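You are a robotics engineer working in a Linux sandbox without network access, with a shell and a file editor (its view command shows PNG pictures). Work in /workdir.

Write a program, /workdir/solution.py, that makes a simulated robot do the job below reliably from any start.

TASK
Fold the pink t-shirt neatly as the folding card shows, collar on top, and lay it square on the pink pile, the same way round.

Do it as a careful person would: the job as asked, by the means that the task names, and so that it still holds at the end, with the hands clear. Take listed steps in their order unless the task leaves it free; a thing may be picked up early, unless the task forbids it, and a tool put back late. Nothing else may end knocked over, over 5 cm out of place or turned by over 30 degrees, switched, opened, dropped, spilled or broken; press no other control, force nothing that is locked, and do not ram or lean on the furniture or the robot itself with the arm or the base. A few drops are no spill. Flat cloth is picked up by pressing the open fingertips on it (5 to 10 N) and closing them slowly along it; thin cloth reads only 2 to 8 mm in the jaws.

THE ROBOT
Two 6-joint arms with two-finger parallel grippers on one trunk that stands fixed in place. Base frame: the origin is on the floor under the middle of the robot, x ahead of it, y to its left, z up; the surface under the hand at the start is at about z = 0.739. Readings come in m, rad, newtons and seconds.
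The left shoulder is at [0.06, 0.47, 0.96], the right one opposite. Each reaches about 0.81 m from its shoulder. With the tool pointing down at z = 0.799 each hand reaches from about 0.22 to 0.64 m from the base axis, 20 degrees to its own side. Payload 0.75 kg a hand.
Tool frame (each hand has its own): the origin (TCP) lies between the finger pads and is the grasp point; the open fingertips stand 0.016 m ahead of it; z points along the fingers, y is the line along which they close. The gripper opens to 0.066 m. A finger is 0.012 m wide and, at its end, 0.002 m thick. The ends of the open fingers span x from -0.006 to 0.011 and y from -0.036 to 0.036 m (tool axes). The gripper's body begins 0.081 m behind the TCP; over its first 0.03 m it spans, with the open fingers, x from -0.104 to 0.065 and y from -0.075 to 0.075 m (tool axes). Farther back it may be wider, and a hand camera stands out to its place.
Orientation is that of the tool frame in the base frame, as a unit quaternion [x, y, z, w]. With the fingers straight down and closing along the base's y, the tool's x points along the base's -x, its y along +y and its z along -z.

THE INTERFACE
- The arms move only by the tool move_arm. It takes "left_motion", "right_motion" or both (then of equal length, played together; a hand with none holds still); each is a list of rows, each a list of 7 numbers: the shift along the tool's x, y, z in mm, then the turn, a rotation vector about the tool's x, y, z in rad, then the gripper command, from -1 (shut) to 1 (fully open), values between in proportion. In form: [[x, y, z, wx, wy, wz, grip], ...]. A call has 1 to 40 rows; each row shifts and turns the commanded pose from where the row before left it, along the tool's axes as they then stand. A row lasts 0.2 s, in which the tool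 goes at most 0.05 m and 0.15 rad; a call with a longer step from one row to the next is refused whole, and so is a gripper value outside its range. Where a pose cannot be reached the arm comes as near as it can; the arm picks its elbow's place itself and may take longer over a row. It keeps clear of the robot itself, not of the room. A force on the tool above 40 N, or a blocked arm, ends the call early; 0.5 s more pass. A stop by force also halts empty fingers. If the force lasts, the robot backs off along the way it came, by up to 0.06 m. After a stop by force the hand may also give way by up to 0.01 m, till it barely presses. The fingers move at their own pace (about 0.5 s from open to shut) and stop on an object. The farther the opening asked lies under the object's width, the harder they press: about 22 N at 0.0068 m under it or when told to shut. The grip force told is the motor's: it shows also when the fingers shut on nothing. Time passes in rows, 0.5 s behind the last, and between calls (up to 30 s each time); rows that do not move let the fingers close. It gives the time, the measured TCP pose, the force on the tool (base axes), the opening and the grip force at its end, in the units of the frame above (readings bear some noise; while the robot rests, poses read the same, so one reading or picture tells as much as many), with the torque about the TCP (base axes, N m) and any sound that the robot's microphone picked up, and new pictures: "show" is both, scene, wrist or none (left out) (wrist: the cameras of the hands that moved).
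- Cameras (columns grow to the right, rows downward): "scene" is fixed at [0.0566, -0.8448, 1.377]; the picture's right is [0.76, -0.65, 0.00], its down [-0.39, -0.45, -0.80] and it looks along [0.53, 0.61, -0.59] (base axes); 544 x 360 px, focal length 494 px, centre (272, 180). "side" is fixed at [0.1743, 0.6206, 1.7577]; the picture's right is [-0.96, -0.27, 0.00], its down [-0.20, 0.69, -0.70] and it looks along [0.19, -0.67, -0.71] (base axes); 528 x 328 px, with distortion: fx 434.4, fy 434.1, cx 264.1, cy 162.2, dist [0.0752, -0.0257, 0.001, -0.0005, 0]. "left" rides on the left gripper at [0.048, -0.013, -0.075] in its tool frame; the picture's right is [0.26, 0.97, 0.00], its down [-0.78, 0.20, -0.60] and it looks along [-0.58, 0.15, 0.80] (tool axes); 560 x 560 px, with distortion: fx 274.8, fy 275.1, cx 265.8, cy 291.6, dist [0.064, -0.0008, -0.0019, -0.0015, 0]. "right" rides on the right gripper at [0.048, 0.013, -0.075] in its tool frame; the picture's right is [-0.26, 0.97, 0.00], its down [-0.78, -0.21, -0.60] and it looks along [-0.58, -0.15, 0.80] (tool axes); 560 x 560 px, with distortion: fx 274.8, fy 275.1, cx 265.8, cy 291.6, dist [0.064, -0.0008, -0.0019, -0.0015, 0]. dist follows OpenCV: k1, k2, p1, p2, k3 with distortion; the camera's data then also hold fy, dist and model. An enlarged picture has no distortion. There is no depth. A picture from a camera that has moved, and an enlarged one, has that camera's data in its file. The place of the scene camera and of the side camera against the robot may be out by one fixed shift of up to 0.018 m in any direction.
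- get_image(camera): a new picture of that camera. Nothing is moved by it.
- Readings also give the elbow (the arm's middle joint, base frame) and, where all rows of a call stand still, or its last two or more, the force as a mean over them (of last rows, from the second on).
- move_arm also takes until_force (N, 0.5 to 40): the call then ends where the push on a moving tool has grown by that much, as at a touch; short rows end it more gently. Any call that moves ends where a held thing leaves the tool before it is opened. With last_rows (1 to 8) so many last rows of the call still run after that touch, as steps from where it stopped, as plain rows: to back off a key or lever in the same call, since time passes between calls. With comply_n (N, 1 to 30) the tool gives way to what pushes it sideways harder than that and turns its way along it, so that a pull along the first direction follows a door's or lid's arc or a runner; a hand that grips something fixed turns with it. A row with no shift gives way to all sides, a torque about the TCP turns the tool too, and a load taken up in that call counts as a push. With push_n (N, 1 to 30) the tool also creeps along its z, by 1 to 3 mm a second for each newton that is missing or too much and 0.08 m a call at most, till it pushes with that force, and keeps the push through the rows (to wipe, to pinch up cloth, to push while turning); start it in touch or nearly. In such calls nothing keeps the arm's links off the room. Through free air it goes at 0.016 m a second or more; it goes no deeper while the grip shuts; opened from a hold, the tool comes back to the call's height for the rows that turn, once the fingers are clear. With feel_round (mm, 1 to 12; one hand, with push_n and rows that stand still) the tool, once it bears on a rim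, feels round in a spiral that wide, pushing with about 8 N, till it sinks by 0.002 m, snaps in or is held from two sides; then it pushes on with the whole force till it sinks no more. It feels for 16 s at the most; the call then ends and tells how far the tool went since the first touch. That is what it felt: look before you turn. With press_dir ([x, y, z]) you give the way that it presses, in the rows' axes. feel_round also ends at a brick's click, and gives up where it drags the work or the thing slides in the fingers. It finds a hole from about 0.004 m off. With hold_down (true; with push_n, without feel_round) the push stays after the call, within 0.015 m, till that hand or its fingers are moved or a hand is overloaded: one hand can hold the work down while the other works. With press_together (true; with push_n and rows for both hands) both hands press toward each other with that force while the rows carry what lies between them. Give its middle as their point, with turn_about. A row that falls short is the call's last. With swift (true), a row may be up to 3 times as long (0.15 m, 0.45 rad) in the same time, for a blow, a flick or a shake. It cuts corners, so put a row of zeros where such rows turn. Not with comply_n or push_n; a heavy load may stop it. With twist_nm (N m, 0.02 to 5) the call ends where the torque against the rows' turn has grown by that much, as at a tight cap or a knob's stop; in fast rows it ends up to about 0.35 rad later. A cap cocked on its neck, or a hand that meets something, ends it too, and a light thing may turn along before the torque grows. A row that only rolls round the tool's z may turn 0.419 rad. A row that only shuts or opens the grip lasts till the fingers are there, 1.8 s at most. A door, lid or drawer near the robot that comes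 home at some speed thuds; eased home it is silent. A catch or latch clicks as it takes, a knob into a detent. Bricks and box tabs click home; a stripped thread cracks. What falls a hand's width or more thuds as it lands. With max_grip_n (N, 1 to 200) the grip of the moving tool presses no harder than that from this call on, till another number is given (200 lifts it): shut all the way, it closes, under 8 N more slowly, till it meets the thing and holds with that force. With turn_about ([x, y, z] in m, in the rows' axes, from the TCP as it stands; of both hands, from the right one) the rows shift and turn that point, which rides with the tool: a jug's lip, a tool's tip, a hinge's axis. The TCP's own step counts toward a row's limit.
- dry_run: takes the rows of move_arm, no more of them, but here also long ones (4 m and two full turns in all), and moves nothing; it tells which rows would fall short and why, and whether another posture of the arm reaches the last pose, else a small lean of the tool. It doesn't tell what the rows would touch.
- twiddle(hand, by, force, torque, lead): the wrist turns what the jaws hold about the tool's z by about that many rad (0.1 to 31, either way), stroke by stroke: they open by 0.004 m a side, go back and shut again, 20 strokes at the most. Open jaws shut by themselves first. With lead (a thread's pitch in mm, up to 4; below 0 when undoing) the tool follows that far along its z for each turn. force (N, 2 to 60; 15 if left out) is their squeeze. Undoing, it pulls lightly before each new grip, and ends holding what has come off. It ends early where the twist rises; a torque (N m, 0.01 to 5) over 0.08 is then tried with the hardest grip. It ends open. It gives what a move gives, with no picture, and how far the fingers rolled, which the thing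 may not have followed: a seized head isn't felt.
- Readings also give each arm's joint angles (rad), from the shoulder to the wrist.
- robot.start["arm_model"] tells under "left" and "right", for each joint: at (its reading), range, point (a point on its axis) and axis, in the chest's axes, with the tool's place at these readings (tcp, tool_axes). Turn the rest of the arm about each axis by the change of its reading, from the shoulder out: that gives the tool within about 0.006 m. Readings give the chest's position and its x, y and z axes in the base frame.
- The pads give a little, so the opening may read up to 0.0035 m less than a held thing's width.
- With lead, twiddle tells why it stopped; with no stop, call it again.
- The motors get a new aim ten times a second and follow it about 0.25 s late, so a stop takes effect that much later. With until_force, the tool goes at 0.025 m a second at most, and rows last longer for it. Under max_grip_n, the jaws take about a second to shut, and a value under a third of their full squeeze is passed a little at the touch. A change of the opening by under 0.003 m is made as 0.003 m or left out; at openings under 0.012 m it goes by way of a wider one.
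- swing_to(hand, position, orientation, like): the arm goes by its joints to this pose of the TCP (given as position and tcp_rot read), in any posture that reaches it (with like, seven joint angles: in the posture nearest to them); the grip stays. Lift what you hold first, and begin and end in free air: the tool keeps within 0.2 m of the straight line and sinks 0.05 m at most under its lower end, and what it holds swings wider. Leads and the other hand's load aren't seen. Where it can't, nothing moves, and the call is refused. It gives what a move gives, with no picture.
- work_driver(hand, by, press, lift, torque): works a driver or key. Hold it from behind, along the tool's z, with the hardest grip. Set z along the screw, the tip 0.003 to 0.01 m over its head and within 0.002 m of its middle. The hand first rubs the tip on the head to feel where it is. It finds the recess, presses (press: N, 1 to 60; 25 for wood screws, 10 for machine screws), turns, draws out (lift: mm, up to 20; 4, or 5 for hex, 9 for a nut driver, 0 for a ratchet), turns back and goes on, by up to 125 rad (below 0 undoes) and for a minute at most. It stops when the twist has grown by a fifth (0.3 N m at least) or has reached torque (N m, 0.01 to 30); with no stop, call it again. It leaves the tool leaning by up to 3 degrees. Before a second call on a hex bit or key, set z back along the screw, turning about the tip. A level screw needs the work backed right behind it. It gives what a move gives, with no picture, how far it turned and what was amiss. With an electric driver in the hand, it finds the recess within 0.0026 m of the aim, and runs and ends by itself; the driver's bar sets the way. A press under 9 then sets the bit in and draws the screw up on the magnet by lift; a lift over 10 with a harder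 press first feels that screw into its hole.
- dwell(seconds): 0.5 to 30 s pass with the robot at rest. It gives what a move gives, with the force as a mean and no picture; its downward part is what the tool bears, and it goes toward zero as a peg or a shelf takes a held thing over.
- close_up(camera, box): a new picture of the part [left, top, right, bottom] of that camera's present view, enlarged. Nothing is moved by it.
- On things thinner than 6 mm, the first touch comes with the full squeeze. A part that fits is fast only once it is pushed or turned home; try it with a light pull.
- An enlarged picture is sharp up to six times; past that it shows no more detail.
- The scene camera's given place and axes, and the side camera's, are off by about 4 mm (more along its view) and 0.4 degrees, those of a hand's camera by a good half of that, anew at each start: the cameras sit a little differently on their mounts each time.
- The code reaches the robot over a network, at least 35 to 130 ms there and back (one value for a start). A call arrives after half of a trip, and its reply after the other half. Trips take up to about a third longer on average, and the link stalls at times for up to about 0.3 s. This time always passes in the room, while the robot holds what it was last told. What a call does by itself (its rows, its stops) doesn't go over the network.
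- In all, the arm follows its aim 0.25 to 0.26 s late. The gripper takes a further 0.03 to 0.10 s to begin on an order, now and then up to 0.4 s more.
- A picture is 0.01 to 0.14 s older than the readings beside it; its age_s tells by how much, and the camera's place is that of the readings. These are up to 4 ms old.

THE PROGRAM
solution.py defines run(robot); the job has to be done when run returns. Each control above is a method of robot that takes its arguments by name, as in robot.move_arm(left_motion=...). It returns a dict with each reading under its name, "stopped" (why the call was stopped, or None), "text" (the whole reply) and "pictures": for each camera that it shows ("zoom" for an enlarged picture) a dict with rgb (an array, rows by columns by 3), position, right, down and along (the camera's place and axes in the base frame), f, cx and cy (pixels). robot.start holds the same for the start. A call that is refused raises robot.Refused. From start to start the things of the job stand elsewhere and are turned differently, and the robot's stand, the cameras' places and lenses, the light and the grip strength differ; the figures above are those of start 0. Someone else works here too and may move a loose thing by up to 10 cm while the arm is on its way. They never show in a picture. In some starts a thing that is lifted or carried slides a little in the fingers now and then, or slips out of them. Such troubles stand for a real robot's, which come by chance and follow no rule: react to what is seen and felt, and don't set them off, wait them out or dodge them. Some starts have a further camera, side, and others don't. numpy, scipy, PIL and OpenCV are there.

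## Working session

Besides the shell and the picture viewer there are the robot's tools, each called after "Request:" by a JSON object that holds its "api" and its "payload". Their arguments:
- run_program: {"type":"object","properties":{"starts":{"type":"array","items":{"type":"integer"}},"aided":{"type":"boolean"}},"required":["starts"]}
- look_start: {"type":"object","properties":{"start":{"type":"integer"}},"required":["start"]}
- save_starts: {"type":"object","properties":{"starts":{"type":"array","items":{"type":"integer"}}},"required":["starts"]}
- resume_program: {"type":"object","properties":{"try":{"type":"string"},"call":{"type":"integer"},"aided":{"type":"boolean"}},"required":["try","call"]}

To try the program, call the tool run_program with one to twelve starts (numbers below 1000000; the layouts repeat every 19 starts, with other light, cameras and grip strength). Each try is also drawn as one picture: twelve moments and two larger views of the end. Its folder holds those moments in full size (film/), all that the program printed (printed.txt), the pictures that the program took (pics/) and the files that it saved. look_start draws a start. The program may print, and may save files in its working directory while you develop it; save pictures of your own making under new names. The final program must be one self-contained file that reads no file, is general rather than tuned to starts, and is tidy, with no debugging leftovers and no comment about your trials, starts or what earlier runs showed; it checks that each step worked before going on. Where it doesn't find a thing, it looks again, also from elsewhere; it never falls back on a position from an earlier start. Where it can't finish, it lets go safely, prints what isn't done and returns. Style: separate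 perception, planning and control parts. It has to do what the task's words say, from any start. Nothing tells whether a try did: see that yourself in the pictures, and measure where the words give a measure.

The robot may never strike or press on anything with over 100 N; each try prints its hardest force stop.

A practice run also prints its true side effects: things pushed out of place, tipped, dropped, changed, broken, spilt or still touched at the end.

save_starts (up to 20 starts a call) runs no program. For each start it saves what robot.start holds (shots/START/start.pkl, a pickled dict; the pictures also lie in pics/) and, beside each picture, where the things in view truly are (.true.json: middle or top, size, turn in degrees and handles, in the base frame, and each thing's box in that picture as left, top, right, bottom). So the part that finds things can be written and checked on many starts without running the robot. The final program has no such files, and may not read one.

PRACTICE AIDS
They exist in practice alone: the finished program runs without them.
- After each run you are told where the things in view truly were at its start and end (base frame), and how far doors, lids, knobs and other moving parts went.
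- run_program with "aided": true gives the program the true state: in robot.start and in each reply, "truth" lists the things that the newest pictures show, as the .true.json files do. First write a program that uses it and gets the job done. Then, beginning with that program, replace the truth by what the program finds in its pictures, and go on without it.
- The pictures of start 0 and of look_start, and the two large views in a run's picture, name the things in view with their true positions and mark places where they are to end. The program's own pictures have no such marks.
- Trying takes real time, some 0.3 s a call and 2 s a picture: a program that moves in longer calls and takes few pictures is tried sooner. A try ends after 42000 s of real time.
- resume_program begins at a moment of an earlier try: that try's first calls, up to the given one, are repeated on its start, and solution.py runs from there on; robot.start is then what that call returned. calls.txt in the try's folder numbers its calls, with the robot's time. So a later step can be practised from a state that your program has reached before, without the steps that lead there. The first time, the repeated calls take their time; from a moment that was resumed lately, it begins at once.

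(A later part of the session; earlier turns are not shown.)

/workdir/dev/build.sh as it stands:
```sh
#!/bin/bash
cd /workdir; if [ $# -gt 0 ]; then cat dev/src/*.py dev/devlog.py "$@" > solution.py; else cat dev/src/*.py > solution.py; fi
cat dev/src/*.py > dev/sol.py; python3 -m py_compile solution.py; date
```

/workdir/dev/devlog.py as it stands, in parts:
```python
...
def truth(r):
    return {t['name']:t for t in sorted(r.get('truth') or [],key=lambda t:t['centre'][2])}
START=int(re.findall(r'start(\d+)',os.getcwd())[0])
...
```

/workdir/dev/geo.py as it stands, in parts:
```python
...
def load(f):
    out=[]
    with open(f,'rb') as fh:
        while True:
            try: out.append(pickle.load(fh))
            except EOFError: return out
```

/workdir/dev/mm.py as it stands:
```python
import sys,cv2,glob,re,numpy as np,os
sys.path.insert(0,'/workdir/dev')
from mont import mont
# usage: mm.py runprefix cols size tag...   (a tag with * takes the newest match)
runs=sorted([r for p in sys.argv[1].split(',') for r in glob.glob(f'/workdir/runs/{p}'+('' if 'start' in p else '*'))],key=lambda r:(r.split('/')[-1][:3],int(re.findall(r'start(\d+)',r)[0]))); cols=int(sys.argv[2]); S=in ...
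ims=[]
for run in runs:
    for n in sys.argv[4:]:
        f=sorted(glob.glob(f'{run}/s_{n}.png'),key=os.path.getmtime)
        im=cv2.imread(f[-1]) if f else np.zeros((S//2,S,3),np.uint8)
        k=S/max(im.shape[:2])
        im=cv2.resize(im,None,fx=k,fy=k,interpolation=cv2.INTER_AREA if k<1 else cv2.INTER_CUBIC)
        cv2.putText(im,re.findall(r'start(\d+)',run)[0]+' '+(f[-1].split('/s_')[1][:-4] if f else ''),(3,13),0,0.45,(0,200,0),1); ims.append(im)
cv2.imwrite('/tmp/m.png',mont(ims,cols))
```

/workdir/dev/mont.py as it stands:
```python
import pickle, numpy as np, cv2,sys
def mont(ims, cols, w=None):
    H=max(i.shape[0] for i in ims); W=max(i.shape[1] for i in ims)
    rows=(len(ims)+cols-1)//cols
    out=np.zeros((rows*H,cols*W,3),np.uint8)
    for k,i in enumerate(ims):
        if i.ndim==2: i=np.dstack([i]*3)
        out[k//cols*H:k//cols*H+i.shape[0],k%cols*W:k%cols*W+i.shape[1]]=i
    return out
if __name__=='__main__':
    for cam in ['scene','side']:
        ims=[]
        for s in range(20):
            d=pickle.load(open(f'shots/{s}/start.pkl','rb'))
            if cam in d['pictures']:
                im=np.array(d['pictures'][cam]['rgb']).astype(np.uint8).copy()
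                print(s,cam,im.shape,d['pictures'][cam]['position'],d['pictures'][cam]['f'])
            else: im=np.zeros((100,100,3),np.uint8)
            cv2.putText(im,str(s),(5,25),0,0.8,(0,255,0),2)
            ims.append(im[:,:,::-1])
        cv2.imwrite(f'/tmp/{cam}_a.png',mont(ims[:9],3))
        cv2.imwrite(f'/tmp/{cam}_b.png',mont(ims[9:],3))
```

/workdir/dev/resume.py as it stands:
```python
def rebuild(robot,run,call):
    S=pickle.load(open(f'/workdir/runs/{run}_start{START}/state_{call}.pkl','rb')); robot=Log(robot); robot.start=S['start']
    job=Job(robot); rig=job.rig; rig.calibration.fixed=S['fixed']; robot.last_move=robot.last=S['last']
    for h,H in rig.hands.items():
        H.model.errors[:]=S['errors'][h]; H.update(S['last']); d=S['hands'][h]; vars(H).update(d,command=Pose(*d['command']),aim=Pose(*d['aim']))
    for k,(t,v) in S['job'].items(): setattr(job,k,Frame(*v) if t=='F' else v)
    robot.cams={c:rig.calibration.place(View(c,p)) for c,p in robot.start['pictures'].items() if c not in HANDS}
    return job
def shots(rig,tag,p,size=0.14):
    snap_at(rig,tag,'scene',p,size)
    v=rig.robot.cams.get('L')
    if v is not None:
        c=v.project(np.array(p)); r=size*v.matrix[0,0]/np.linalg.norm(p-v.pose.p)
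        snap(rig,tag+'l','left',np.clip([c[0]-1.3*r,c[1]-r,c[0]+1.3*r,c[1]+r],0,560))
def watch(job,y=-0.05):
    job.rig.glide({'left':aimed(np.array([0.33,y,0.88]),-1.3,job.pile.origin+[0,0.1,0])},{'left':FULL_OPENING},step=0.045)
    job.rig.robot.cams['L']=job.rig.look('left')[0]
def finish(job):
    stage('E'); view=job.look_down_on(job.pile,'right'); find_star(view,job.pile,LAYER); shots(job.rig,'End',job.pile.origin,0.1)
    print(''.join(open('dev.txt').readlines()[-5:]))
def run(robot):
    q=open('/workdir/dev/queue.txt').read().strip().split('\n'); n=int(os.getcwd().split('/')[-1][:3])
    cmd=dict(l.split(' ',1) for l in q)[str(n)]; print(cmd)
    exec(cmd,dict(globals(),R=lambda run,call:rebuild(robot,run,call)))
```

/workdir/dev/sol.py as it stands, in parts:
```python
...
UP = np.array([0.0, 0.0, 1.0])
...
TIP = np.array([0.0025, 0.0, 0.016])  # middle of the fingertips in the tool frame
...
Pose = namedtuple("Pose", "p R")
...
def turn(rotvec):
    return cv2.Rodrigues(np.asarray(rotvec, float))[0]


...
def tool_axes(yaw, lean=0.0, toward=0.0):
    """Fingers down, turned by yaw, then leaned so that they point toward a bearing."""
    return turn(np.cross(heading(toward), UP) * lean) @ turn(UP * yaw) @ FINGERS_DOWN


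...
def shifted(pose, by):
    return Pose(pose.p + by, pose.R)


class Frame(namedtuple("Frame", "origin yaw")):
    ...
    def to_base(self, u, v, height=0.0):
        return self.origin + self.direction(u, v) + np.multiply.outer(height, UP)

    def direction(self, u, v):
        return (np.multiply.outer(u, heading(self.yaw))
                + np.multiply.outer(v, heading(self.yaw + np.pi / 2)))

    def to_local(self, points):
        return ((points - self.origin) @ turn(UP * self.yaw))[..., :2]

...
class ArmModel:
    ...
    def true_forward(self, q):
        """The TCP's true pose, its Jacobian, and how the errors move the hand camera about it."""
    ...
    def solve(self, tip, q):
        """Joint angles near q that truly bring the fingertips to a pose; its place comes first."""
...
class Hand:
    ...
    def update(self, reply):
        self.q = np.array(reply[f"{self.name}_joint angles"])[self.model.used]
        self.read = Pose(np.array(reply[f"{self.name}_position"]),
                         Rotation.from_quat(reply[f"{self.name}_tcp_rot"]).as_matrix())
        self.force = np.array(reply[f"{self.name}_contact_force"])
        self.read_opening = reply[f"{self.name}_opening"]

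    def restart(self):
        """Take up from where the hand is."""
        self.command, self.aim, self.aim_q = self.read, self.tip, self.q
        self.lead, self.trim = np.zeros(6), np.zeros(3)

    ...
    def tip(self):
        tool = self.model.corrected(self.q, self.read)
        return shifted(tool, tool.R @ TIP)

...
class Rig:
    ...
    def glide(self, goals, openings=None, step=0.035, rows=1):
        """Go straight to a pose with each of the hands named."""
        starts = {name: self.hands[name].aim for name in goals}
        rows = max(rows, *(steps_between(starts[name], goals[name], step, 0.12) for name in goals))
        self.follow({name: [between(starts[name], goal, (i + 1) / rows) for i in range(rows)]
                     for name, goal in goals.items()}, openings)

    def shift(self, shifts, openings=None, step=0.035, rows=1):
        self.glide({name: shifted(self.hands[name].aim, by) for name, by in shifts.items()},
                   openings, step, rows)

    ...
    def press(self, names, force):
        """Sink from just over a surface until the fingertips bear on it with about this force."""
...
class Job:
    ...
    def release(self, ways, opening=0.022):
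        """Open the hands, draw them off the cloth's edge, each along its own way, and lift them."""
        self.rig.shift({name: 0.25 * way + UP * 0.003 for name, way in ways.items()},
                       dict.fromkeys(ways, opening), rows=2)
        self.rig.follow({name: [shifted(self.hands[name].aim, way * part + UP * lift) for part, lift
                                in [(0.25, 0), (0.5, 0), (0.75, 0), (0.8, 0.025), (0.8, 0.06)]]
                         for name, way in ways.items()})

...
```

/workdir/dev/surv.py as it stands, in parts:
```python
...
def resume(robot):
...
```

```bash
cd /workdir && for s in 2019 2002 2008; do sed -n '/^P[0-9] n/,$p' runs/027_start$s/dev.txt | tail -24 | cut -c1-160; done; grep -E "STOP|TROUBLE" runs/027_start2007/dev.txt | cut -c1-400; sed -n '/== P/,$p' runs/027_start2008/dev.txt | grep -E "slide|^P"; tail -15 runs/027_start2019/calls.txt | cut -c1-120
```

```text
P1 n 130 (487,-215,-24.3) (483,-214,-23.6) 0.62 [10.  6.] ([[384, -34], [389, 45], [314, -36], [296, 73], [385, 11]], 35) -254:92 -270:93 -270:92 u200:384 u196:
[131] move 1s t=179.8 | r [ 436 -414 1014] e[-0.6 -1.6 -5.2] F[8 1 2] o64.0 
[132] get_ 1s t=None right
pile True ('(405,-397,-26.2)', np.float64(0.042), np.float64(0.627))
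[133] move 2s t=182.6 | r [ 515 -146  796] e[-3.9  0.  -2.1] F[ -9 -10   0] o64.0 
[134] move 7s t=183.6 | r [ 516 -146  769] e[-2.9 -0.3 -2.4] F[2 1 3] o36.1 
[135] move 24s t=184.8 | r [ 517 -146  750] e[-1.4 -0.   2.2] F[-9 -9  8] o35.7 
[136] move 76s t=187.3 | r [ 516 -153  749] e[2.8 6.4 6.6] F[9 8 6] o6.1 
[137] move 144s t=193.7 | r [ 378 -467  798] e[ 2.   6.1 -2.2] F[-1  2  3] o4.6 
[138] clos 2s t=None scene
release (483,-214,-23.6) ([[89, -149], [71, -229], [11, -160], [-3, -250], [82, -184]], 109)
[139] move 18s t=194.8 | r [ 373 -479  805] e[ 2.7  5.6 -1.9] F[-2  2 -4] o30.4 
[140] move 23s t=196.3 | r [ 353 -516  875] e[ 0.7  4.5 -5.1] F[ 3 -3 -3] o30.4 
[141] move 3s t=200.3 | l [329  22 871] e[-0.8 -1.  -1.3] F[-4  4  2] o63.8 
[142] get_ 1s t=None left
[143] clos 1s t=None left
== E
[144] move 2s t=203.5 | r [ 435 -414 1014] e[-0.9 -1.7 -5. ] F[-8  0 -4] o65.9 
[145] get_ 1s t=None right
[146] clos 0s t=None scene
E1 star [-8. 10.] 9.8 [16. 18.]
E1 true [[-76, -91], [81, -76], [82, 79], [-103, 63]] ([[87, 47], [72, -35], [9, 34], [-2, -57], [80, 12]], 60)
[147] move 1s t=204.9 | l [330  23 938] e[-0.  -0.6 -4. ] F[-1 -1 -4] o63.8 | r [ 436 -414 1014] e[-0.4 -2.2 -5.2] F[-7 -1 -3] o65.9 
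[148] move 2s t=208.2 | l [ 329  200 1010] e[-0.9 -0.1 -1.6] F[-5  5 -2] o63.8 | r [ 330 -202 1011] e[ 0.2 -2.3 -1.2] F[-3 -6 -2] o65.9 
[131] get_ 1s t=None right
pile True ('(452,-407,20.6)', np.float64(0.042), np.float64(0.641))
[132] move 2s t=188.2 | r [ 362 -156  801] e[ 0.4 -0.   1.6] F[-4 -6  2] o63.7 
[133] move 7s t=189.2 | r [ 364 -156  776] e[ 2.5 -0.1  2.3] F[-2 -5  2] o39.1 
[134] move 26s t=190.4 | r [ 364 -155  753] e[2.3 0.9 3.3] F[-4 -6  4] o38.9 
[135] move 17s t=191.3 | r [ 364 -155  753] e[2.5 1.2 4.4] F[-3 -6  6] o38.9 
[136] move 20s t=192.1 | r [ 364 -154  753] e[3.3 1.8 5.4] F[-4 -6  7] o38.6 
[137] move 71s t=195.0 | r [ 367 -161  745] e[0.5 7.3 8.2] F[ 1  5 12] o6.2 
[138] move 128s t=200.6 | r [ 492 -475  794] e[ 3.3  7.2 -2.9] F[-9  3  3] o5.3 
[139] clos 3s t=None scene
release (387,-230,23.6) ([[85, -124], [72, -236], [7, -150], [-7, -216], [77, -177]], 100)
[140] move 19s t=201.8 | r [ 495 -485  801] e[ 1.4  8.7 -3.2] F[-9  4  3] o29.9 
[141] move 21s t=203.4 | r [ 506 -525  867] e[ -1.4   6.2 -10.2] F[ 9 -4 -3] o29.9 
[142] move 2s t=207.3 | l [329  13 869] e[-0.8  0.2 -0.3] F[-3  4  3] o64.2 
[143] get_ 1s t=None left
[144] clos 1s t=None left
== E
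[145] move 2s t=210.3 | r [ 486 -395 1012] e[ 1.3  0.  -4.3] F[-8 -2 -4] o65.5 
[146] get_ 1s t=None right
[147] clos 0s t=None scene
E1 star [-5.  4.] 10.4 [21. 22.]
E1 true [[-95, 78], [-82, -81], [80, -80], [89, 96]] ([[93, 71], [83, -43], [16, 44], [4, -22], [87, 18]], 49)
[148] move 1s t=211.9 | l [330  13 936] e[ 0.1  0.1 -3. ] F[ 0  0 -4] o64.2 | r [ 486 -396 1013] e[ 1.3 -1.  -3.7] F[-8 -1 -4] o65.5 
[149] move 2s t=215.3 | l [ 331  201 1011] e[1.  1.2 1.4] F[-5  4 -4] o64.2 | r [ 331 -199 1009] e[0.7 0.8 0.1] F[6 6 2] o65.5 
[143] get_ 1s t=None right
pile True ('(335,-482,-20.0)', np.float64(0.042), np.float64(0.57))
[144] move 2s t=201.4 | r [ 430 -224  794] e[ 1.7  0.6 -0. ] F[-7 -6  1] o64.0 
[145] move 5s t=202.4 | r [ 432 -223  769] e[4.4 1.4 0.9] F[0 0 2] o39.3 
[146] move 7s t=203.2 | r [ 426 -229  764] e[-1.6 -4.1 -4.4] F[ 9  6 -3] o39.3 
[147] move 11s t=204.1 | r [ 430 -225  767] e[ 2.1 -0.  -0.9] F[-7 -6  2] o39.3 
[148] move 15s t=205.3 | r [ 430 -224  748] e[2.1 0.5 3.5] F[-10  -8   9] o38.0 
[149] move 46s t=208.1 | r [ 427 -232  741] e[3.2 5.5 7.6] F[5 7 7] o7.0 
[150] move 87s t=213.8 | r [ 319 -558  792] e[6.1 4.1 0.5] F[-1  4  3] o4.7 
[151] clos 2s t=None scene
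release (397,-296,-18.9) ([[81, -136], [79, -243], [22, -151], [26, -231], [91, -182]], 98)
[152] move 13s t=214.9 | r [ 315 -570  799] e[6.1 4.1 0.2] F[ 0  3 -4] o30.2 
[153] move 12s t=216.5 | r [ 303 -607  869] e[ 7.4  3.8 -2.3] F[ 3 -4 -3] o30.2 
[154] move 2s t=219.7 | l [331 -48 864] e[0.7 2.2 0.4] F[-4  6  1] o66.0 
[155] get_ 1s t=None left
[156] clos 1s t=None left
== E
[157] move 2s t=222.6 | r [ 370 -494 1009] e[ 1.9 -0.4 -2. ] F[-6  1 -2] o66.0 
[158] get_ 1s t=None right
[159] clos 0s t=None scene
E1 star [ 2. 13.] 6.9 [14. 28.]
E1 true [[-85, -87], [72, -83], [75, 99], [-104, 77]] ([[75, 60], [73, -49], [16, 43], [20, -36], [86, 13]], 45)
[160] move 1s t=223.9 | l [328 -49 927] e[-1.6  1.  -7.2] F[ 0  0 -4] o66.0 | r [ 370 -494 1009] e[ 2.1 -0.8 -1.4] F[-7  1 -3] o66.0 
[161] move 2s t=227.2 | l [ 328  202 1001] e[-1.6  1.9 -2.7] F[ 0  0 -3] o66.0 | r [ 332 -201 1001] e[ 1.6 -0.8 -2.8] F[-4 -4 -3] o66.0 
[96] move 24s t=129.1 | l [298  57 745] e[-6.5 -1.1  4.2] F[-2  1  2] o14.4 | r [307 -66 746] e[-5.5  0.2  5. ] F[2 1 1] o14.3  STOP stopped in row 4 (left hand): the held thing left the tool; the commanded pose is now the measured one []
slide (499,15,-1.5) (402,-297,-20.1)
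P1 n 141 (402,-297,-20.1) (397,-296,-18.9) 0.56 [16.  2.] ([[381, -37], [386, 55], [321, -35], [323, 53], [397, 8]], 35) -203:99 -270:99 -270:99 u198:381 u196:387 u197:391
134 183.6 s move_arm
135 184.8 s move_arm
136 187.3 s move_arm
137 193.7 s move_arm
138 193.8 s close_up
139 194.8 s move_arm
140 196.3 s move_arm
141 200.3 s move_arm
142 200.4 s get_image
143 200.4 s close_up
144 203.5 s move_arm
145 203.6 s get_image
146 203.7 s close_up
147 204.9 s move_arm
148 208.2 s move_arm
```

```bash
cd /workdir && python3 - <<'E'
s=open('dev/resume.py').read()
s=s.replace("def shots(","""def rebuild2(robot,run,call,now):
    job=rebuild(robot,run,call); f=open(f'/workdir/runs/{run}_start{START}/log.pkl','rb'); L=[pickle.load(f) for _ in range(now+1)]
    for h,H in job.hands.items():
        c=H.command
        for n,kw,r in L[call+1:]:
            for row in kw.get(h+'_motion',[]): row=np.array(row); c=Pose(c.p+c.R@row[:3]/1000,c.R@turn(row[3:6]))
        H.update(robot.start); H.restart(); H.command=c
        e=H.model.errors.copy(); H.model.errors[:]=0; q=H.model.solve(shifted(c,c.R@TIP),H.q); H.model.errors[:]=e
        t=H.model.true_forward(q)[0]; H.aim,H.aim_q=shifted(t,t.R@TIP),q
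    return job
def report(job,tag):
    rig,pile=job.rig,job.pile; shots(rig,tag,pile.origin+UP*0.01,0.11); H=job.hands['right']
    T=truth(rig.robot.last); P=T.get('folded pink t-shirt'); S=T.get('pink t-shirt')
    print(tag,'hand',np.round(np.r_[pile.to_local(H.tip.p),H.tip.p[2]-pile.origin[2]]*1000),'F',round(H.force[2]),'pile',P and np.round(pile.to_local(np.array(P['centre']))*1000),'top',S and round((S['top_z']-P['foot_top_z'][1])*1000),
      S and np.round(np.c_[pile.to_local(np.array(S['corners']+[S['centre']])),np.array(S['corners']+[S['centre']])[:,2]-P['foot_top_z'][1]]*1000).astype(int).tolist())
def shots(""").replace("R=lambda run,call:rebuild(robot,run,call)","R=lambda run,call,now=None:rebuild2(robot,run,call,now) if now else rebuild(robot,run,call)")
open('dev/resume.py','w').write(s)
E
cat > dev/e12.py <<'E'
def rel(job,y=0.02):
    watch(job,y); report(job,'K0')
    job.release({'right':job.pile.direction(0,-0.05)+UP*0.016},0.03); report(job,'K1')
def stroke(job,tag,u,v0,v1,h,opening=0.0,yaw=0.0,lean=0.0,force=None,du=0):
    rig,pile=job.rig,job.pile; R=tool_axes(pile.yaw+yaw,lean,pile.yaw+np.pi/2)
    rig.glide({'right':Pose(pile.to_base(u,v0,0.075),R)},{'right':opening},0.045)
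    rig.glide({'right':Pose(pile.to_base(u,v0,h),R)},step=0.02)
    if force: rig.press(['right'],force)
    report(job,tag+'a')
    if v1!=v0: rig.shift({'right':pile.direction(du,v1-v0)},step=0.015); report(job,tag+'b')
    rig.shift({'right':UP*0.06},step=0.03); report(job,tag+'c')
E
cat >> dev/queue.txt <<'E'
28 J=R('027',130,137); rel(J); stroke(J,'K2',-0.02,0.0,-0.07,0.016,0.064,1.57); stroke(J,'K3',-0.02,-0.04,-0.06,0.010,0.064,1.57); finish(J)
E
dev/build.sh dev/hooks.py dev/e12.py dev/resume.py
```

```text
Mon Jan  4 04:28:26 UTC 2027
```

Request:
{"api": "resume_program", "payload": {"try": "027_start2019", "call": 137, "aided": true}}

```text
start 2019: the program ran to its end; ended at 217 s after 34 calls; force stops 0; side effects: none; picture: runs/028_start2019/film.png
truly, at the start (base frame, m): pink t-shirt middle [0.413, 0.034, 0.744], its own corners (two of the hem, then the upper outer ends) [[0.199, -0.103, 0.744], [0.219, 0.197, 0.744], [0.529, 0.257, 0.745], [0.499, -0.203, 0.745]], the middle of its top edge [0.593, 0.022, 0.744], 100% lying open; folded pink t-shirt middle [0.406, -0.392, 0.772], turned -115.0 degrees; folded pink t-shirt middle [0.408, -0.391, 0.752], turned -118.0 degrees
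truly, at the end (base frame, m): pink t-shirt middle [0.383, -0.406, 0.794], its own corners (two of the hem, then the upper outer ends) [[0.504, -0.392, 0.79], [0.457, -0.469, 0.791], [0.426, -0.376, 0.792], [0.373, -0.458, 0.797]], the middle of its top edge [0.468, -0.442, 0.793], 28% lying open; folded pink t-shirt middle [0.406, -0.392, 0.772], turned -115.0 degrees; folded pink t-shirt middle [0.408, -0.391, 0.752], turned -118.0 degrees; folding card middle [0.724, -0.333, 0.875], turned -100.0 degrees
J=R('027',130,137); rel(J); stroke(J,'K2',-0.02,0.0,-0.07,0.016,0.064,1.57); stroke(J,'K3',-0.02,-0.04,-0.06,0.010,0.064,1.57); finish(J)
K0 hand [  6. -76.  14.] F 4 pile [-1.  4.] top 69 [[-66, -88, 42], [81, -68, 10], [67, 93, 15], [-106, 64, 13], [-13, -3, 17]]
K1 hand [   6. -131.   91.] F -4 pile [-1.  4.] top 51 [[-79, -93, 27], [82, -70, 10], [80, 84, 8], [-107, 64, 12], [-15, -6, 15]]
K2a hand [-21.  -2.  15.] F 3 pile [-1.  4.] top 52 [[-79, -93, 27], [82, -70, 10], [80, 84, 8], [-107, 64, 12], [-15, -6, 14]]
K2b hand [-22. -68.  14.] F -2 pile [-1.  4.] top 43 [[-93, -103, 16], [73, -91, 18], [82, 82, 7], [-99, 55, 23], [-14, -19, 13]]
K2c hand [-20. -69.  72.] F -3 pile [-1.  4.] top 37 [[-93, -102, 18], [73, -91, 19], [81, 82, 8], [-103, 58, 11], [-16, -16, 13]]
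K3a hand [-22. -40.  10.] F 2 pile [-1.  4.] top 37 [[-93, -102, 19], [73, -89, 23], [82, 82, 8], [-103, 57, 12], [-16, -16, 12]]
K3b hand [-23. -56.   8.] F -2 pile [-1.  4.] top 41 [[-92, -104, 16], [75, -94, 23], [81, 80, 8], [-100, 52, 22], [-15, -20, 12]]
K3c hand [-23. -59.  67.] F -4 pile [-1.  4.] top 37 [[-94, -104, 16], [73, -95, 19], [82, 81, 8], [-103, 56, 12], [-16, -19, 12]]
[32] clos 0s t=None scene
E1 star [-12. -27.] 2.5 [29. 18.]
E1 true [[-95, -105], [71, -101], [86, 74], [-101, 55]] ([[89, 41], [79, -48], [11, 23], [-2, -74], [77, -19]], 37)
[33] clos 0s t=None scene
[34] clos 0s t=None left
```

```bash
cd /workdir; python3 dev/mm.py 028 4 400 K0l K1l K2bl K2cl K3cl Endl K2c E1
```

```text
(no output)
```

View /tmp/m.png

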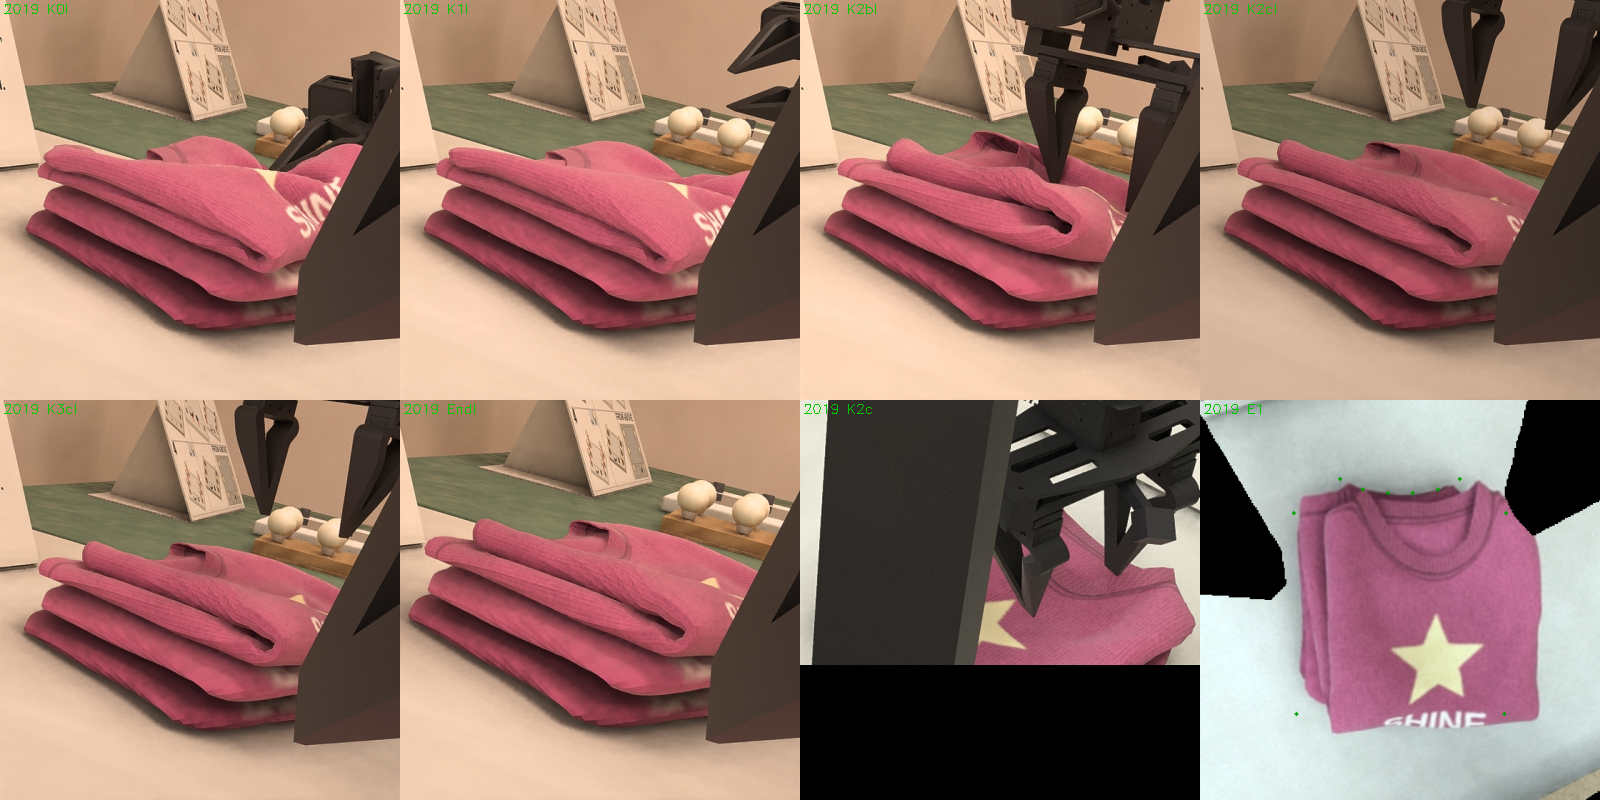

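```bash
cd /workdir && cat >> dev/queue.txt <<'E'
29 J=R('027',130,137); rel(J); stroke(J,'K2',-0.02,-0.04,-0.058,0.012,0.064,1.57); finish(J)
30 J=R('027',130,137); rel(J); stroke(J,'K2',-0.02,-0.01,-0.026,0.012,0.064,1.57); finish(J)
31 J=R('027',130,137); rel(J); stroke(J,'K2',-0.01,-0.04,-0.058,0.012,0.0,0,0.6); finish(J)
E
```

```text
(no output)
```

Request:
{"api": "resume_program", "payload": {"try": "027_start2019", "call": 137, "aided": true}}

```text
start 2019: the program ran to its end; ended at 212 s after 24 calls; force stops 0; side effects: none; picture: runs/029_start2019/film.png
truly, at the start (base frame, m): pink t-shirt middle [0.413, 0.034, 0.744], its own corners (two of the hem, then the upper outer ends) [[0.199, -0.103, 0.744], [0.219, 0.197, 0.744], [0.529, 0.257, 0.745], [0.499, -0.203, 0.745]], the middle of its top edge [0.593, 0.022, 0.744], 100% lying open; folded pink t-shirt middle [0.406, -0.392, 0.772], turned -115.0 degrees; folded pink t-shirt middle [0.408, -0.391, 0.752], turned -118.0 degrees
truly, at the end (base frame, m): pink t-shirt middle [0.387, -0.397, 0.795], its own corners (two of the hem, then the upper outer ends) [[0.504, -0.388, 0.79], [0.458, -0.461, 0.788], [0.427, -0.367, 0.793], [0.379, -0.448, 0.797]], the middle of its top edge [0.478, -0.422, 0.794], 27% lying open; folded pink t-shirt middle [0.406, -0.392, 0.772], turned -115.0 degrees; folded pink t-shirt middle [0.408, -0.391, 0.752], turned -118.0 degrees; folding card middle [0.724, -0.333, 0.875], turned -100.0 degrees
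J=R('027',130,137); rel(J); stroke(J,'K2',-0.02,-0.04,-0.058,0.012,0.064,1.57); finish(J)
K0 hand [  6. -76.  14.] F 4 pile [-1.  4.] top 69 [[-66, -88, 42], [81, -68, 10], [67, 93, 15], [-106, 64, 13], [-13, -3, 17]]
K1 hand [   6. -131.   91.] F -4 pile [-1.  4.] top 52 [[-79, -93, 27], [82, -71, 10], [80, 85, 8], [-107, 64, 12], [-14, -6, 15]]
K2a hand [-22. -40.  10.] F 3 pile [-1.  4.] top 47 [[-79, -92, 26], [82, -70, 10], [80, 85, 8], [-107, 64, 12], [-15, -6, 13]]
K2b hand [-24. -55.  10.] F -1 pile [-1.  4.] top 38 [[-83, -97, 12], [82, -71, 11], [80, 84, 8], [-107, 63, 14], [-16, -9, 13]]
K2c hand [-20. -57.  68.] F -3 pile [-1.  4.] top 40 [[-83, -97, 13], [83, -72, 9], [80, 84, 8], [-107, 63, 13], [-16, -9, 13]]
[22] clos 0s t=None scene
E1 star [-12.  -2.] 9.3 [17. 14.]
E1 true [[-85, -99], [82, -79], [84, 78], [-104, 62]] ([[87, 45], [76, -41], [8, 32], [-1, -62], [78, 3]], 40)
[23] clos 0s t=None scene
[24] clos 0s t=None left
```

Request:
{"api": "resume_program", "payload": {"try": "027_start2019", "call": 137, "aided": true}}

```text
start 2019: the program ran to its end; ended at 212 s after 24 calls; force stops 0; side effects: none; picture: runs/030_start2019/film.png
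truly, at the start (base frame, m): pink t-shirt middle [0.413, 0.034, 0.744], its own corners (two of the hem, then the upper outer ends) [[0.199, -0.103, 0.744], [0.219, 0.197, 0.744], [0.529, 0.257, 0.745], [0.499, -0.203, 0.745]], the middle of its top edge [0.593, 0.022, 0.744], 100% lying open; folded pink t-shirt middle [0.406, -0.392, 0.772], turned -115.0 degrees; folded pink t-shirt middle [0.408, -0.391, 0.752], turned -118.0 degrees
truly, at the end (base frame, m): pink t-shirt middle [0.388, -0.396, 0.796], its own corners (two of the hem, then the upper outer ends) [[0.505, -0.389, 0.789], [0.458, -0.457, 0.789], [0.428, -0.366, 0.793], [0.379, -0.446, 0.797]], the middle of its top edge [0.48, -0.419, 0.794], 27% lying open; folded pink t-shirt middle [0.406, -0.392, 0.772], turned -115.0 degrees; folded pink t-shirt middle [0.408, -0.391, 0.752], turned -118.0 degrees; folding card middle [0.724, -0.333, 0.875], turned -100.0 degrees
J=R('027',130,137); rel(J); stroke(J,'K2',-0.02,-0.01,-0.026,0.012,0.064,1.57); finish(J)
K0 hand [  6. -76.  14.] F 4 pile [-1.  4.] top 69 [[-66, -88, 42], [81, -68, 10], [67, 93, 15], [-106, 64, 13], [-13, -3, 17]]
K1 hand [   7. -131.   91.] F -4 pile [-1.  4.] top 51 [[-80, -93, 25], [82, -70, 10], [81, 83, 8], [-107, 63, 12], [-15, -6, 15]]
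K2a hand [-21. -11.  10.] F 3 pile [-1.  4.] top 51 [[-79, -92, 27], [82, -70, 10], [81, 83, 8], [-107, 63, 12], [-15, -6, 14]]
K2b hand [-24. -24.  10.] F -2 pile [-1.  4.] top 44 [[-83, -96, 18], [81, -71, 10], [81, 82, 7], [-107, 63, 13], [-17, -8, 13]]
K2c hand [-20. -25.  68.] F -3 pile [-1.  4.] top 44 [[-82, -96, 18], [81, -72, 10], [81, 83, 8], [-107, 63, 12], [-16, -8, 14]]
[22] clos 0s t=None scene
E1 star [-13.  -1.] 9.3 [16. 14.]
E1 true [[-84, -97], [81, -78], [84, 77], [-104, 62]] ([[88, 45], [75, -37], [9, 33], [-2, -60], [78, 7]], 44)
[23] clos 0s t=None scene
[24] clos 0s t=None left
```

Request:
{"api": "resume_program", "payload": {"try": "027_start2019", "call": 137, "aided": true}}

```text
start 2019: the program ran to its end; ended at 209 s after 24 calls; force stops 0; side effects: none; picture: runs/031_start2019/film.png
truly, at the start (base frame, m): pink t-shirt middle [0.413, 0.034, 0.744], its own corners (two of the hem, then the upper outer ends) [[0.199, -0.103, 0.744], [0.219, 0.197, 0.744], [0.529, 0.257, 0.745], [0.499, -0.203, 0.745]], the middle of its top edge [0.593, 0.022, 0.744], 100% lying open; folded pink t-shirt middle [0.406, -0.392, 0.772], turned -115.0 degrees; folded pink t-shirt middle [0.408, -0.391, 0.752], turned -118.0 degrees
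truly, at the end (base frame, m): pink t-shirt middle [0.387, -0.398, 0.795], its own corners (two of the hem, then the upper outer ends) [[0.505, -0.39, 0.789], [0.458, -0.461, 0.788], [0.427, -0.367, 0.793], [0.378, -0.45, 0.798]], the middle of its top edge [0.478, -0.425, 0.794], 28% lying open; folded pink t-shirt middle [0.406, -0.392, 0.772], turned -115.0 degrees; folded pink t-shirt middle [0.408, -0.391, 0.752], turned -118.0 degrees; folding card middle [0.724, -0.333, 0.875], turned -100.0 degrees
J=R('027',130,137); rel(J); stroke(J,'K2',-0.01,-0.04,-0.058,0.012,0.0,0,0.6); finish(J)
K0 hand [  6. -76.  14.] F 4 pile [-1.  4.] top 69 [[-66, -88, 42], [81, -68, 10], [67, 93, 15], [-106, 64, 13], [-13, -3, 17]]
K1 hand [   6. -130.   91.] F -4 pile [-1.  4.] top 51 [[-80, -93, 26], [82, -70, 10], [81, 83, 8], [-107, 63, 12], [-15, -6, 15]]
K2a hand [-14. -37.  10.] F 3 pile [-1.  4.] top 51 [[-79, -93, 27], [82, -70, 10], [81, 83, 8], [-107, 63, 12], [-15, -6, 14]]
K2b hand [-16. -53.   9.] F -2 pile [-1.  4.] top 39 [[-88, -96, 22], [82, -73, 9], [78, 85, -3], [-106, 63, 15], [-16, -10, 13]]
K2c hand [-13. -54.  68.] F -3 pile [-1.  4.] top 40 [[-88, -96, 23], [82, -74, 9], [81, 82, 7], [-107, 63, 13], [-16, -10, 13]]
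[22] clos 0s t=None scene
E1 star [-13.  -5.] 7.9 [20. 16.]
E1 true [[-89, -98], [81, -80], [85, 76], [-104, 62]] ([[89, 44], [76, -41], [8, 32], [-1, -64], [79, 1]], 40)
[23] clos 0s t=None scene
[24] clos 0s t=None left
```

```bash
cd /workdir; python3 dev/mm.py 029,030,031 4 400 K1l K2bl Endl E1
```

```text
(no output)
```

View /tmp/m.png

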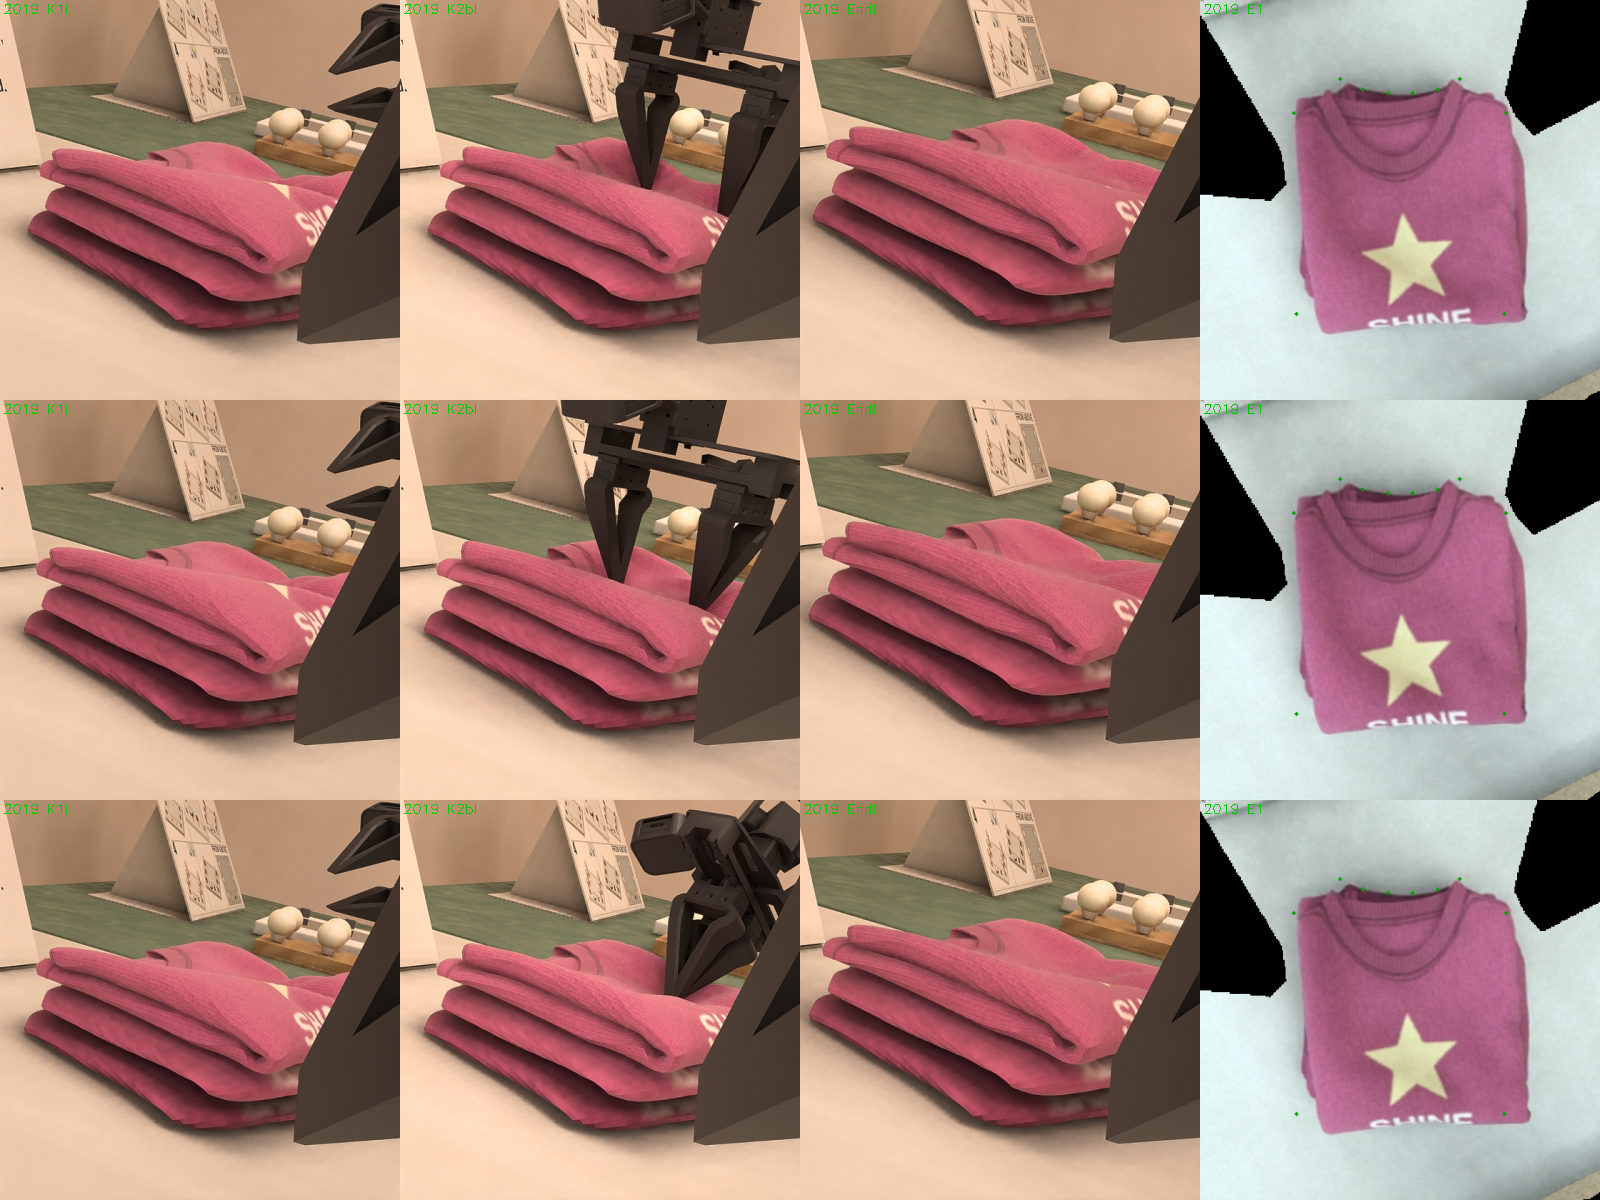

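```bash
cd /workdir && cat >> dev/queue.txt <<'E'
32 J=R('027',130,137); rel(J); stroke(J,'K2',0.005,-0.048,-0.066,0.012,0.064,1.57,du=0.010); finish(J)
33 J=R('027',130,137); rel(J); stroke(J,'K2',0.0,-0.035,-0.053,0.012,0.064,1.57,du=0.010); stroke(J,'K3',0.0,-0.07,-0.07,0.008,0.064,1.57); stroke(J,'K4',0.04,-0.06,-0.06,0.008,0.02,1.57); finish(J)
E
```

```text
(no output)
```

Request:
{"api": "resume_program", "payload": {"try": "027_start2019", "call": 137, "aided": true}}

```text
start 2019: the program ran to its end; ended at 212 s after 24 calls; force stops 0; side effects: none; picture: runs/032_start2019/film.png
truly, at the start (base frame, m): pink t-shirt middle [0.413, 0.034, 0.744], its own corners (two of the hem, then the upper outer ends) [[0.199, -0.103, 0.744], [0.219, 0.197, 0.744], [0.529, 0.257, 0.745], [0.499, -0.203, 0.745]], the middle of its top edge [0.593, 0.022, 0.744], 100% lying open; folded pink t-shirt middle [0.406, -0.392, 0.772], turned -115.0 degrees; folded pink t-shirt middle [0.408, -0.391, 0.752], turned -118.0 degrees
truly, at the end (base frame, m): pink t-shirt middle [0.389, -0.405, 0.795], its own corners (two of the hem, then the upper outer ends) [[0.505, -0.397, 0.79], [0.461, -0.47, 0.787], [0.428, -0.374, 0.793], [0.38, -0.454, 0.799]], the middle of its top edge [0.482, -0.428, 0.793], 27% lying open; folded pink t-shirt middle [0.406, -0.401, 0.772], turned -115.0 degrees; folded pink t-shirt middle [0.408, -0.399, 0.752], turned -118.0 degrees; folding card middle [0.724, -0.333, 0.875], turned -100.0 degrees
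J=R('027',130,137); rel(J); stroke(J,'K2',0.005,-0.048,-0.066,0.012,0.064,1.57,du=0.010); finish(J)
K0 hand [  6. -76.  14.] F 4 pile [-1.  4.] top 69 [[-66, -88, 42], [81, -68, 10], [67, 93, 15], [-106, 64, 13], [-13, -3, 17]]
K1 hand [   6. -130.   91.] F -4 pile [-1.  4.] top 51 [[-80, -93, 26], [82, -71, 10], [81, 83, 8], [-107, 63, 12], [-15, -6, 15]]
K2a hand [  3. -49.  10.] F 4 pile [-1.  4.] top 49 [[-79, -94, 26], [82, -70, 11], [81, 83, 7], [-107, 63, 12], [-15, -6, 13]]
K2b hand [ 10. -62.   9.] F 4 pile [ 3. -4.] top 45 [[-75, -103, 21], [87, -81, 9], [84, 76, 7], [-103, 56, 14], [-11, -15, 12]]
K2c hand [ 15. -64.  67.] F -3 pile [ 3. -4.] top 45 [[-77, -104, 19], [88, -82, 9], [84, 76, 7], [-103, 56, 13], [-11, -15, 13]]
[22] clos 0s t=None scene
E1 star [-6. -6.] 10.4 [26. 22.]
E1 true [[-82, -98], [83, -81], [84, 78], [-104, 63]] ([[88, 45], [79, -39], [9, 34], [-1, -59], [80, 8]], 45)
[23] clos 0s t=None scene
[24] clos 0s t=None left
```

Request:
{"api": "resume_program", "payload": {"try": "027_start2019", "call": 137, "aided": true}}

```text
start 2019: the program ran to its end; ended at 219 s after 38 calls; force stops 0; side effects: none; picture: runs/033_start2019/film.png
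truly, at the start (base frame, m): pink t-shirt middle [0.413, 0.034, 0.744], its own corners (two of the hem, then the upper outer ends) [[0.199, -0.103, 0.744], [0.219, 0.197, 0.744], [0.529, 0.257, 0.745], [0.499, -0.203, 0.745]], the middle of its top edge [0.593, 0.022, 0.744], 100% lying open; folded pink t-shirt middle [0.406, -0.392, 0.772], turned -115.0 degrees; folded pink t-shirt middle [0.408, -0.391, 0.752], turned -118.0 degrees
truly, at the end (base frame, m): pink t-shirt middle [0.389, -0.404, 0.795], its own corners (two of the hem, then the upper outer ends) [[0.505, -0.397, 0.79], [0.461, -0.472, 0.786], [0.429, -0.373, 0.793], [0.38, -0.455, 0.798]], the middle of its top edge [0.481, -0.43, 0.793], 27% lying open; folded pink t-shirt middle [0.406, -0.397, 0.772], turned -115.0 degrees; folded pink t-shirt middle [0.408, -0.395, 0.752], turned -117.0 degrees; folding card middle [0.724, -0.333, 0.875], turned -100.0 degrees
J=R('027',130,137); rel(J); stroke(J,'K2',0.0,-0.035,-0.053,0.012,0.064,1.57,du=0.010); stroke(J,'K3',0.0,-0.07,-0.07,0.008,0.064,1.57); stroke(J,'K4',0.04,-0.06,-0.06,0.008,0.02,1.57); finish(J)
K0 hand [  6. -76.  14.] F 4 pile [-1.  4.] top 69 [[-66, -88, 42], [81, -68, 10], [67, 93, 15], [-106, 64, 13], [-13, -3, 17]]
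K1 hand [   7. -131.   91.] F -4 pile [-1.  4.] top 51 [[-80, -93, 25], [82, -70, 10], [81, 83, 8], [-107, 63, 12], [-15, -6, 15]]
K2a hand [ -2. -35.  10.] F 3 pile [-1.  4.] top 51 [[-78, -93, 28], [81, -70, 11], [81, 83, 8], [-107, 63, 12], [-15, -6, 13]]
K2b hand [  5. -49.   9.] F 1 pile [ 1. -0.] top 46 [[-76, -101, 21], [86, -79, 6], [85, 77, 7], [-103, 57, 15], [-11, -14, 12]]
K2c hand [  9. -51.  67.] F -3 pile [ 1. -0.] top 44 [[-78, -102, 18], [86, -79, 5], [85, 77, 7], [-103, 58, 15], [-11, -14, 13]]
K3a hand [ -3. -69.   7.] F 4 pile [ 1. -0.] top 39 [[-76, -103, 17], [86, -79, 7], [85, 77, 7], [-103, 58, 15], [-11, -14, 12]]
K3c hand [ -3. -68.  65.] F -4 pile [ 1. -0.] top 42 [[-79, -103, 16], [86, -79, 5], [85, 77, 7], [-103, 58, 14], [-11, -14, 13]]
K4a hand [ 38. -59.   7.] F 6 pile [ 1. -0.] top 42 [[-79, -103, 16], [83, -82, 4], [85, 77, 6], [-103, 58, 14], [-11, -14, 11]]
K4c hand [ 38. -59.  64.] F -3 pile [ 1. -0.] top 42 [[-79, -103, 15], [85, -81, 5], [85, 77, 7], [-103, 58, 14], [-11, -14, 13]]
[36] clos 0s t=None scene
E1 star [-7. -6.] 8.8 [22. 20.]
E1 true [[-82, -100], [82, -83], [87, 75], [-103, 61]] ([[90, 42], [82, -45], [11, 31], [1, -64], [82, 2]], 42)
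[37] clos 0s t=None scene
[38] clos 0s t=None left
```

```bash
cd /workdir; python3 dev/mm.py 032,033 4 400 K2bl K2c Endl E1
```

```text
(no output)
```

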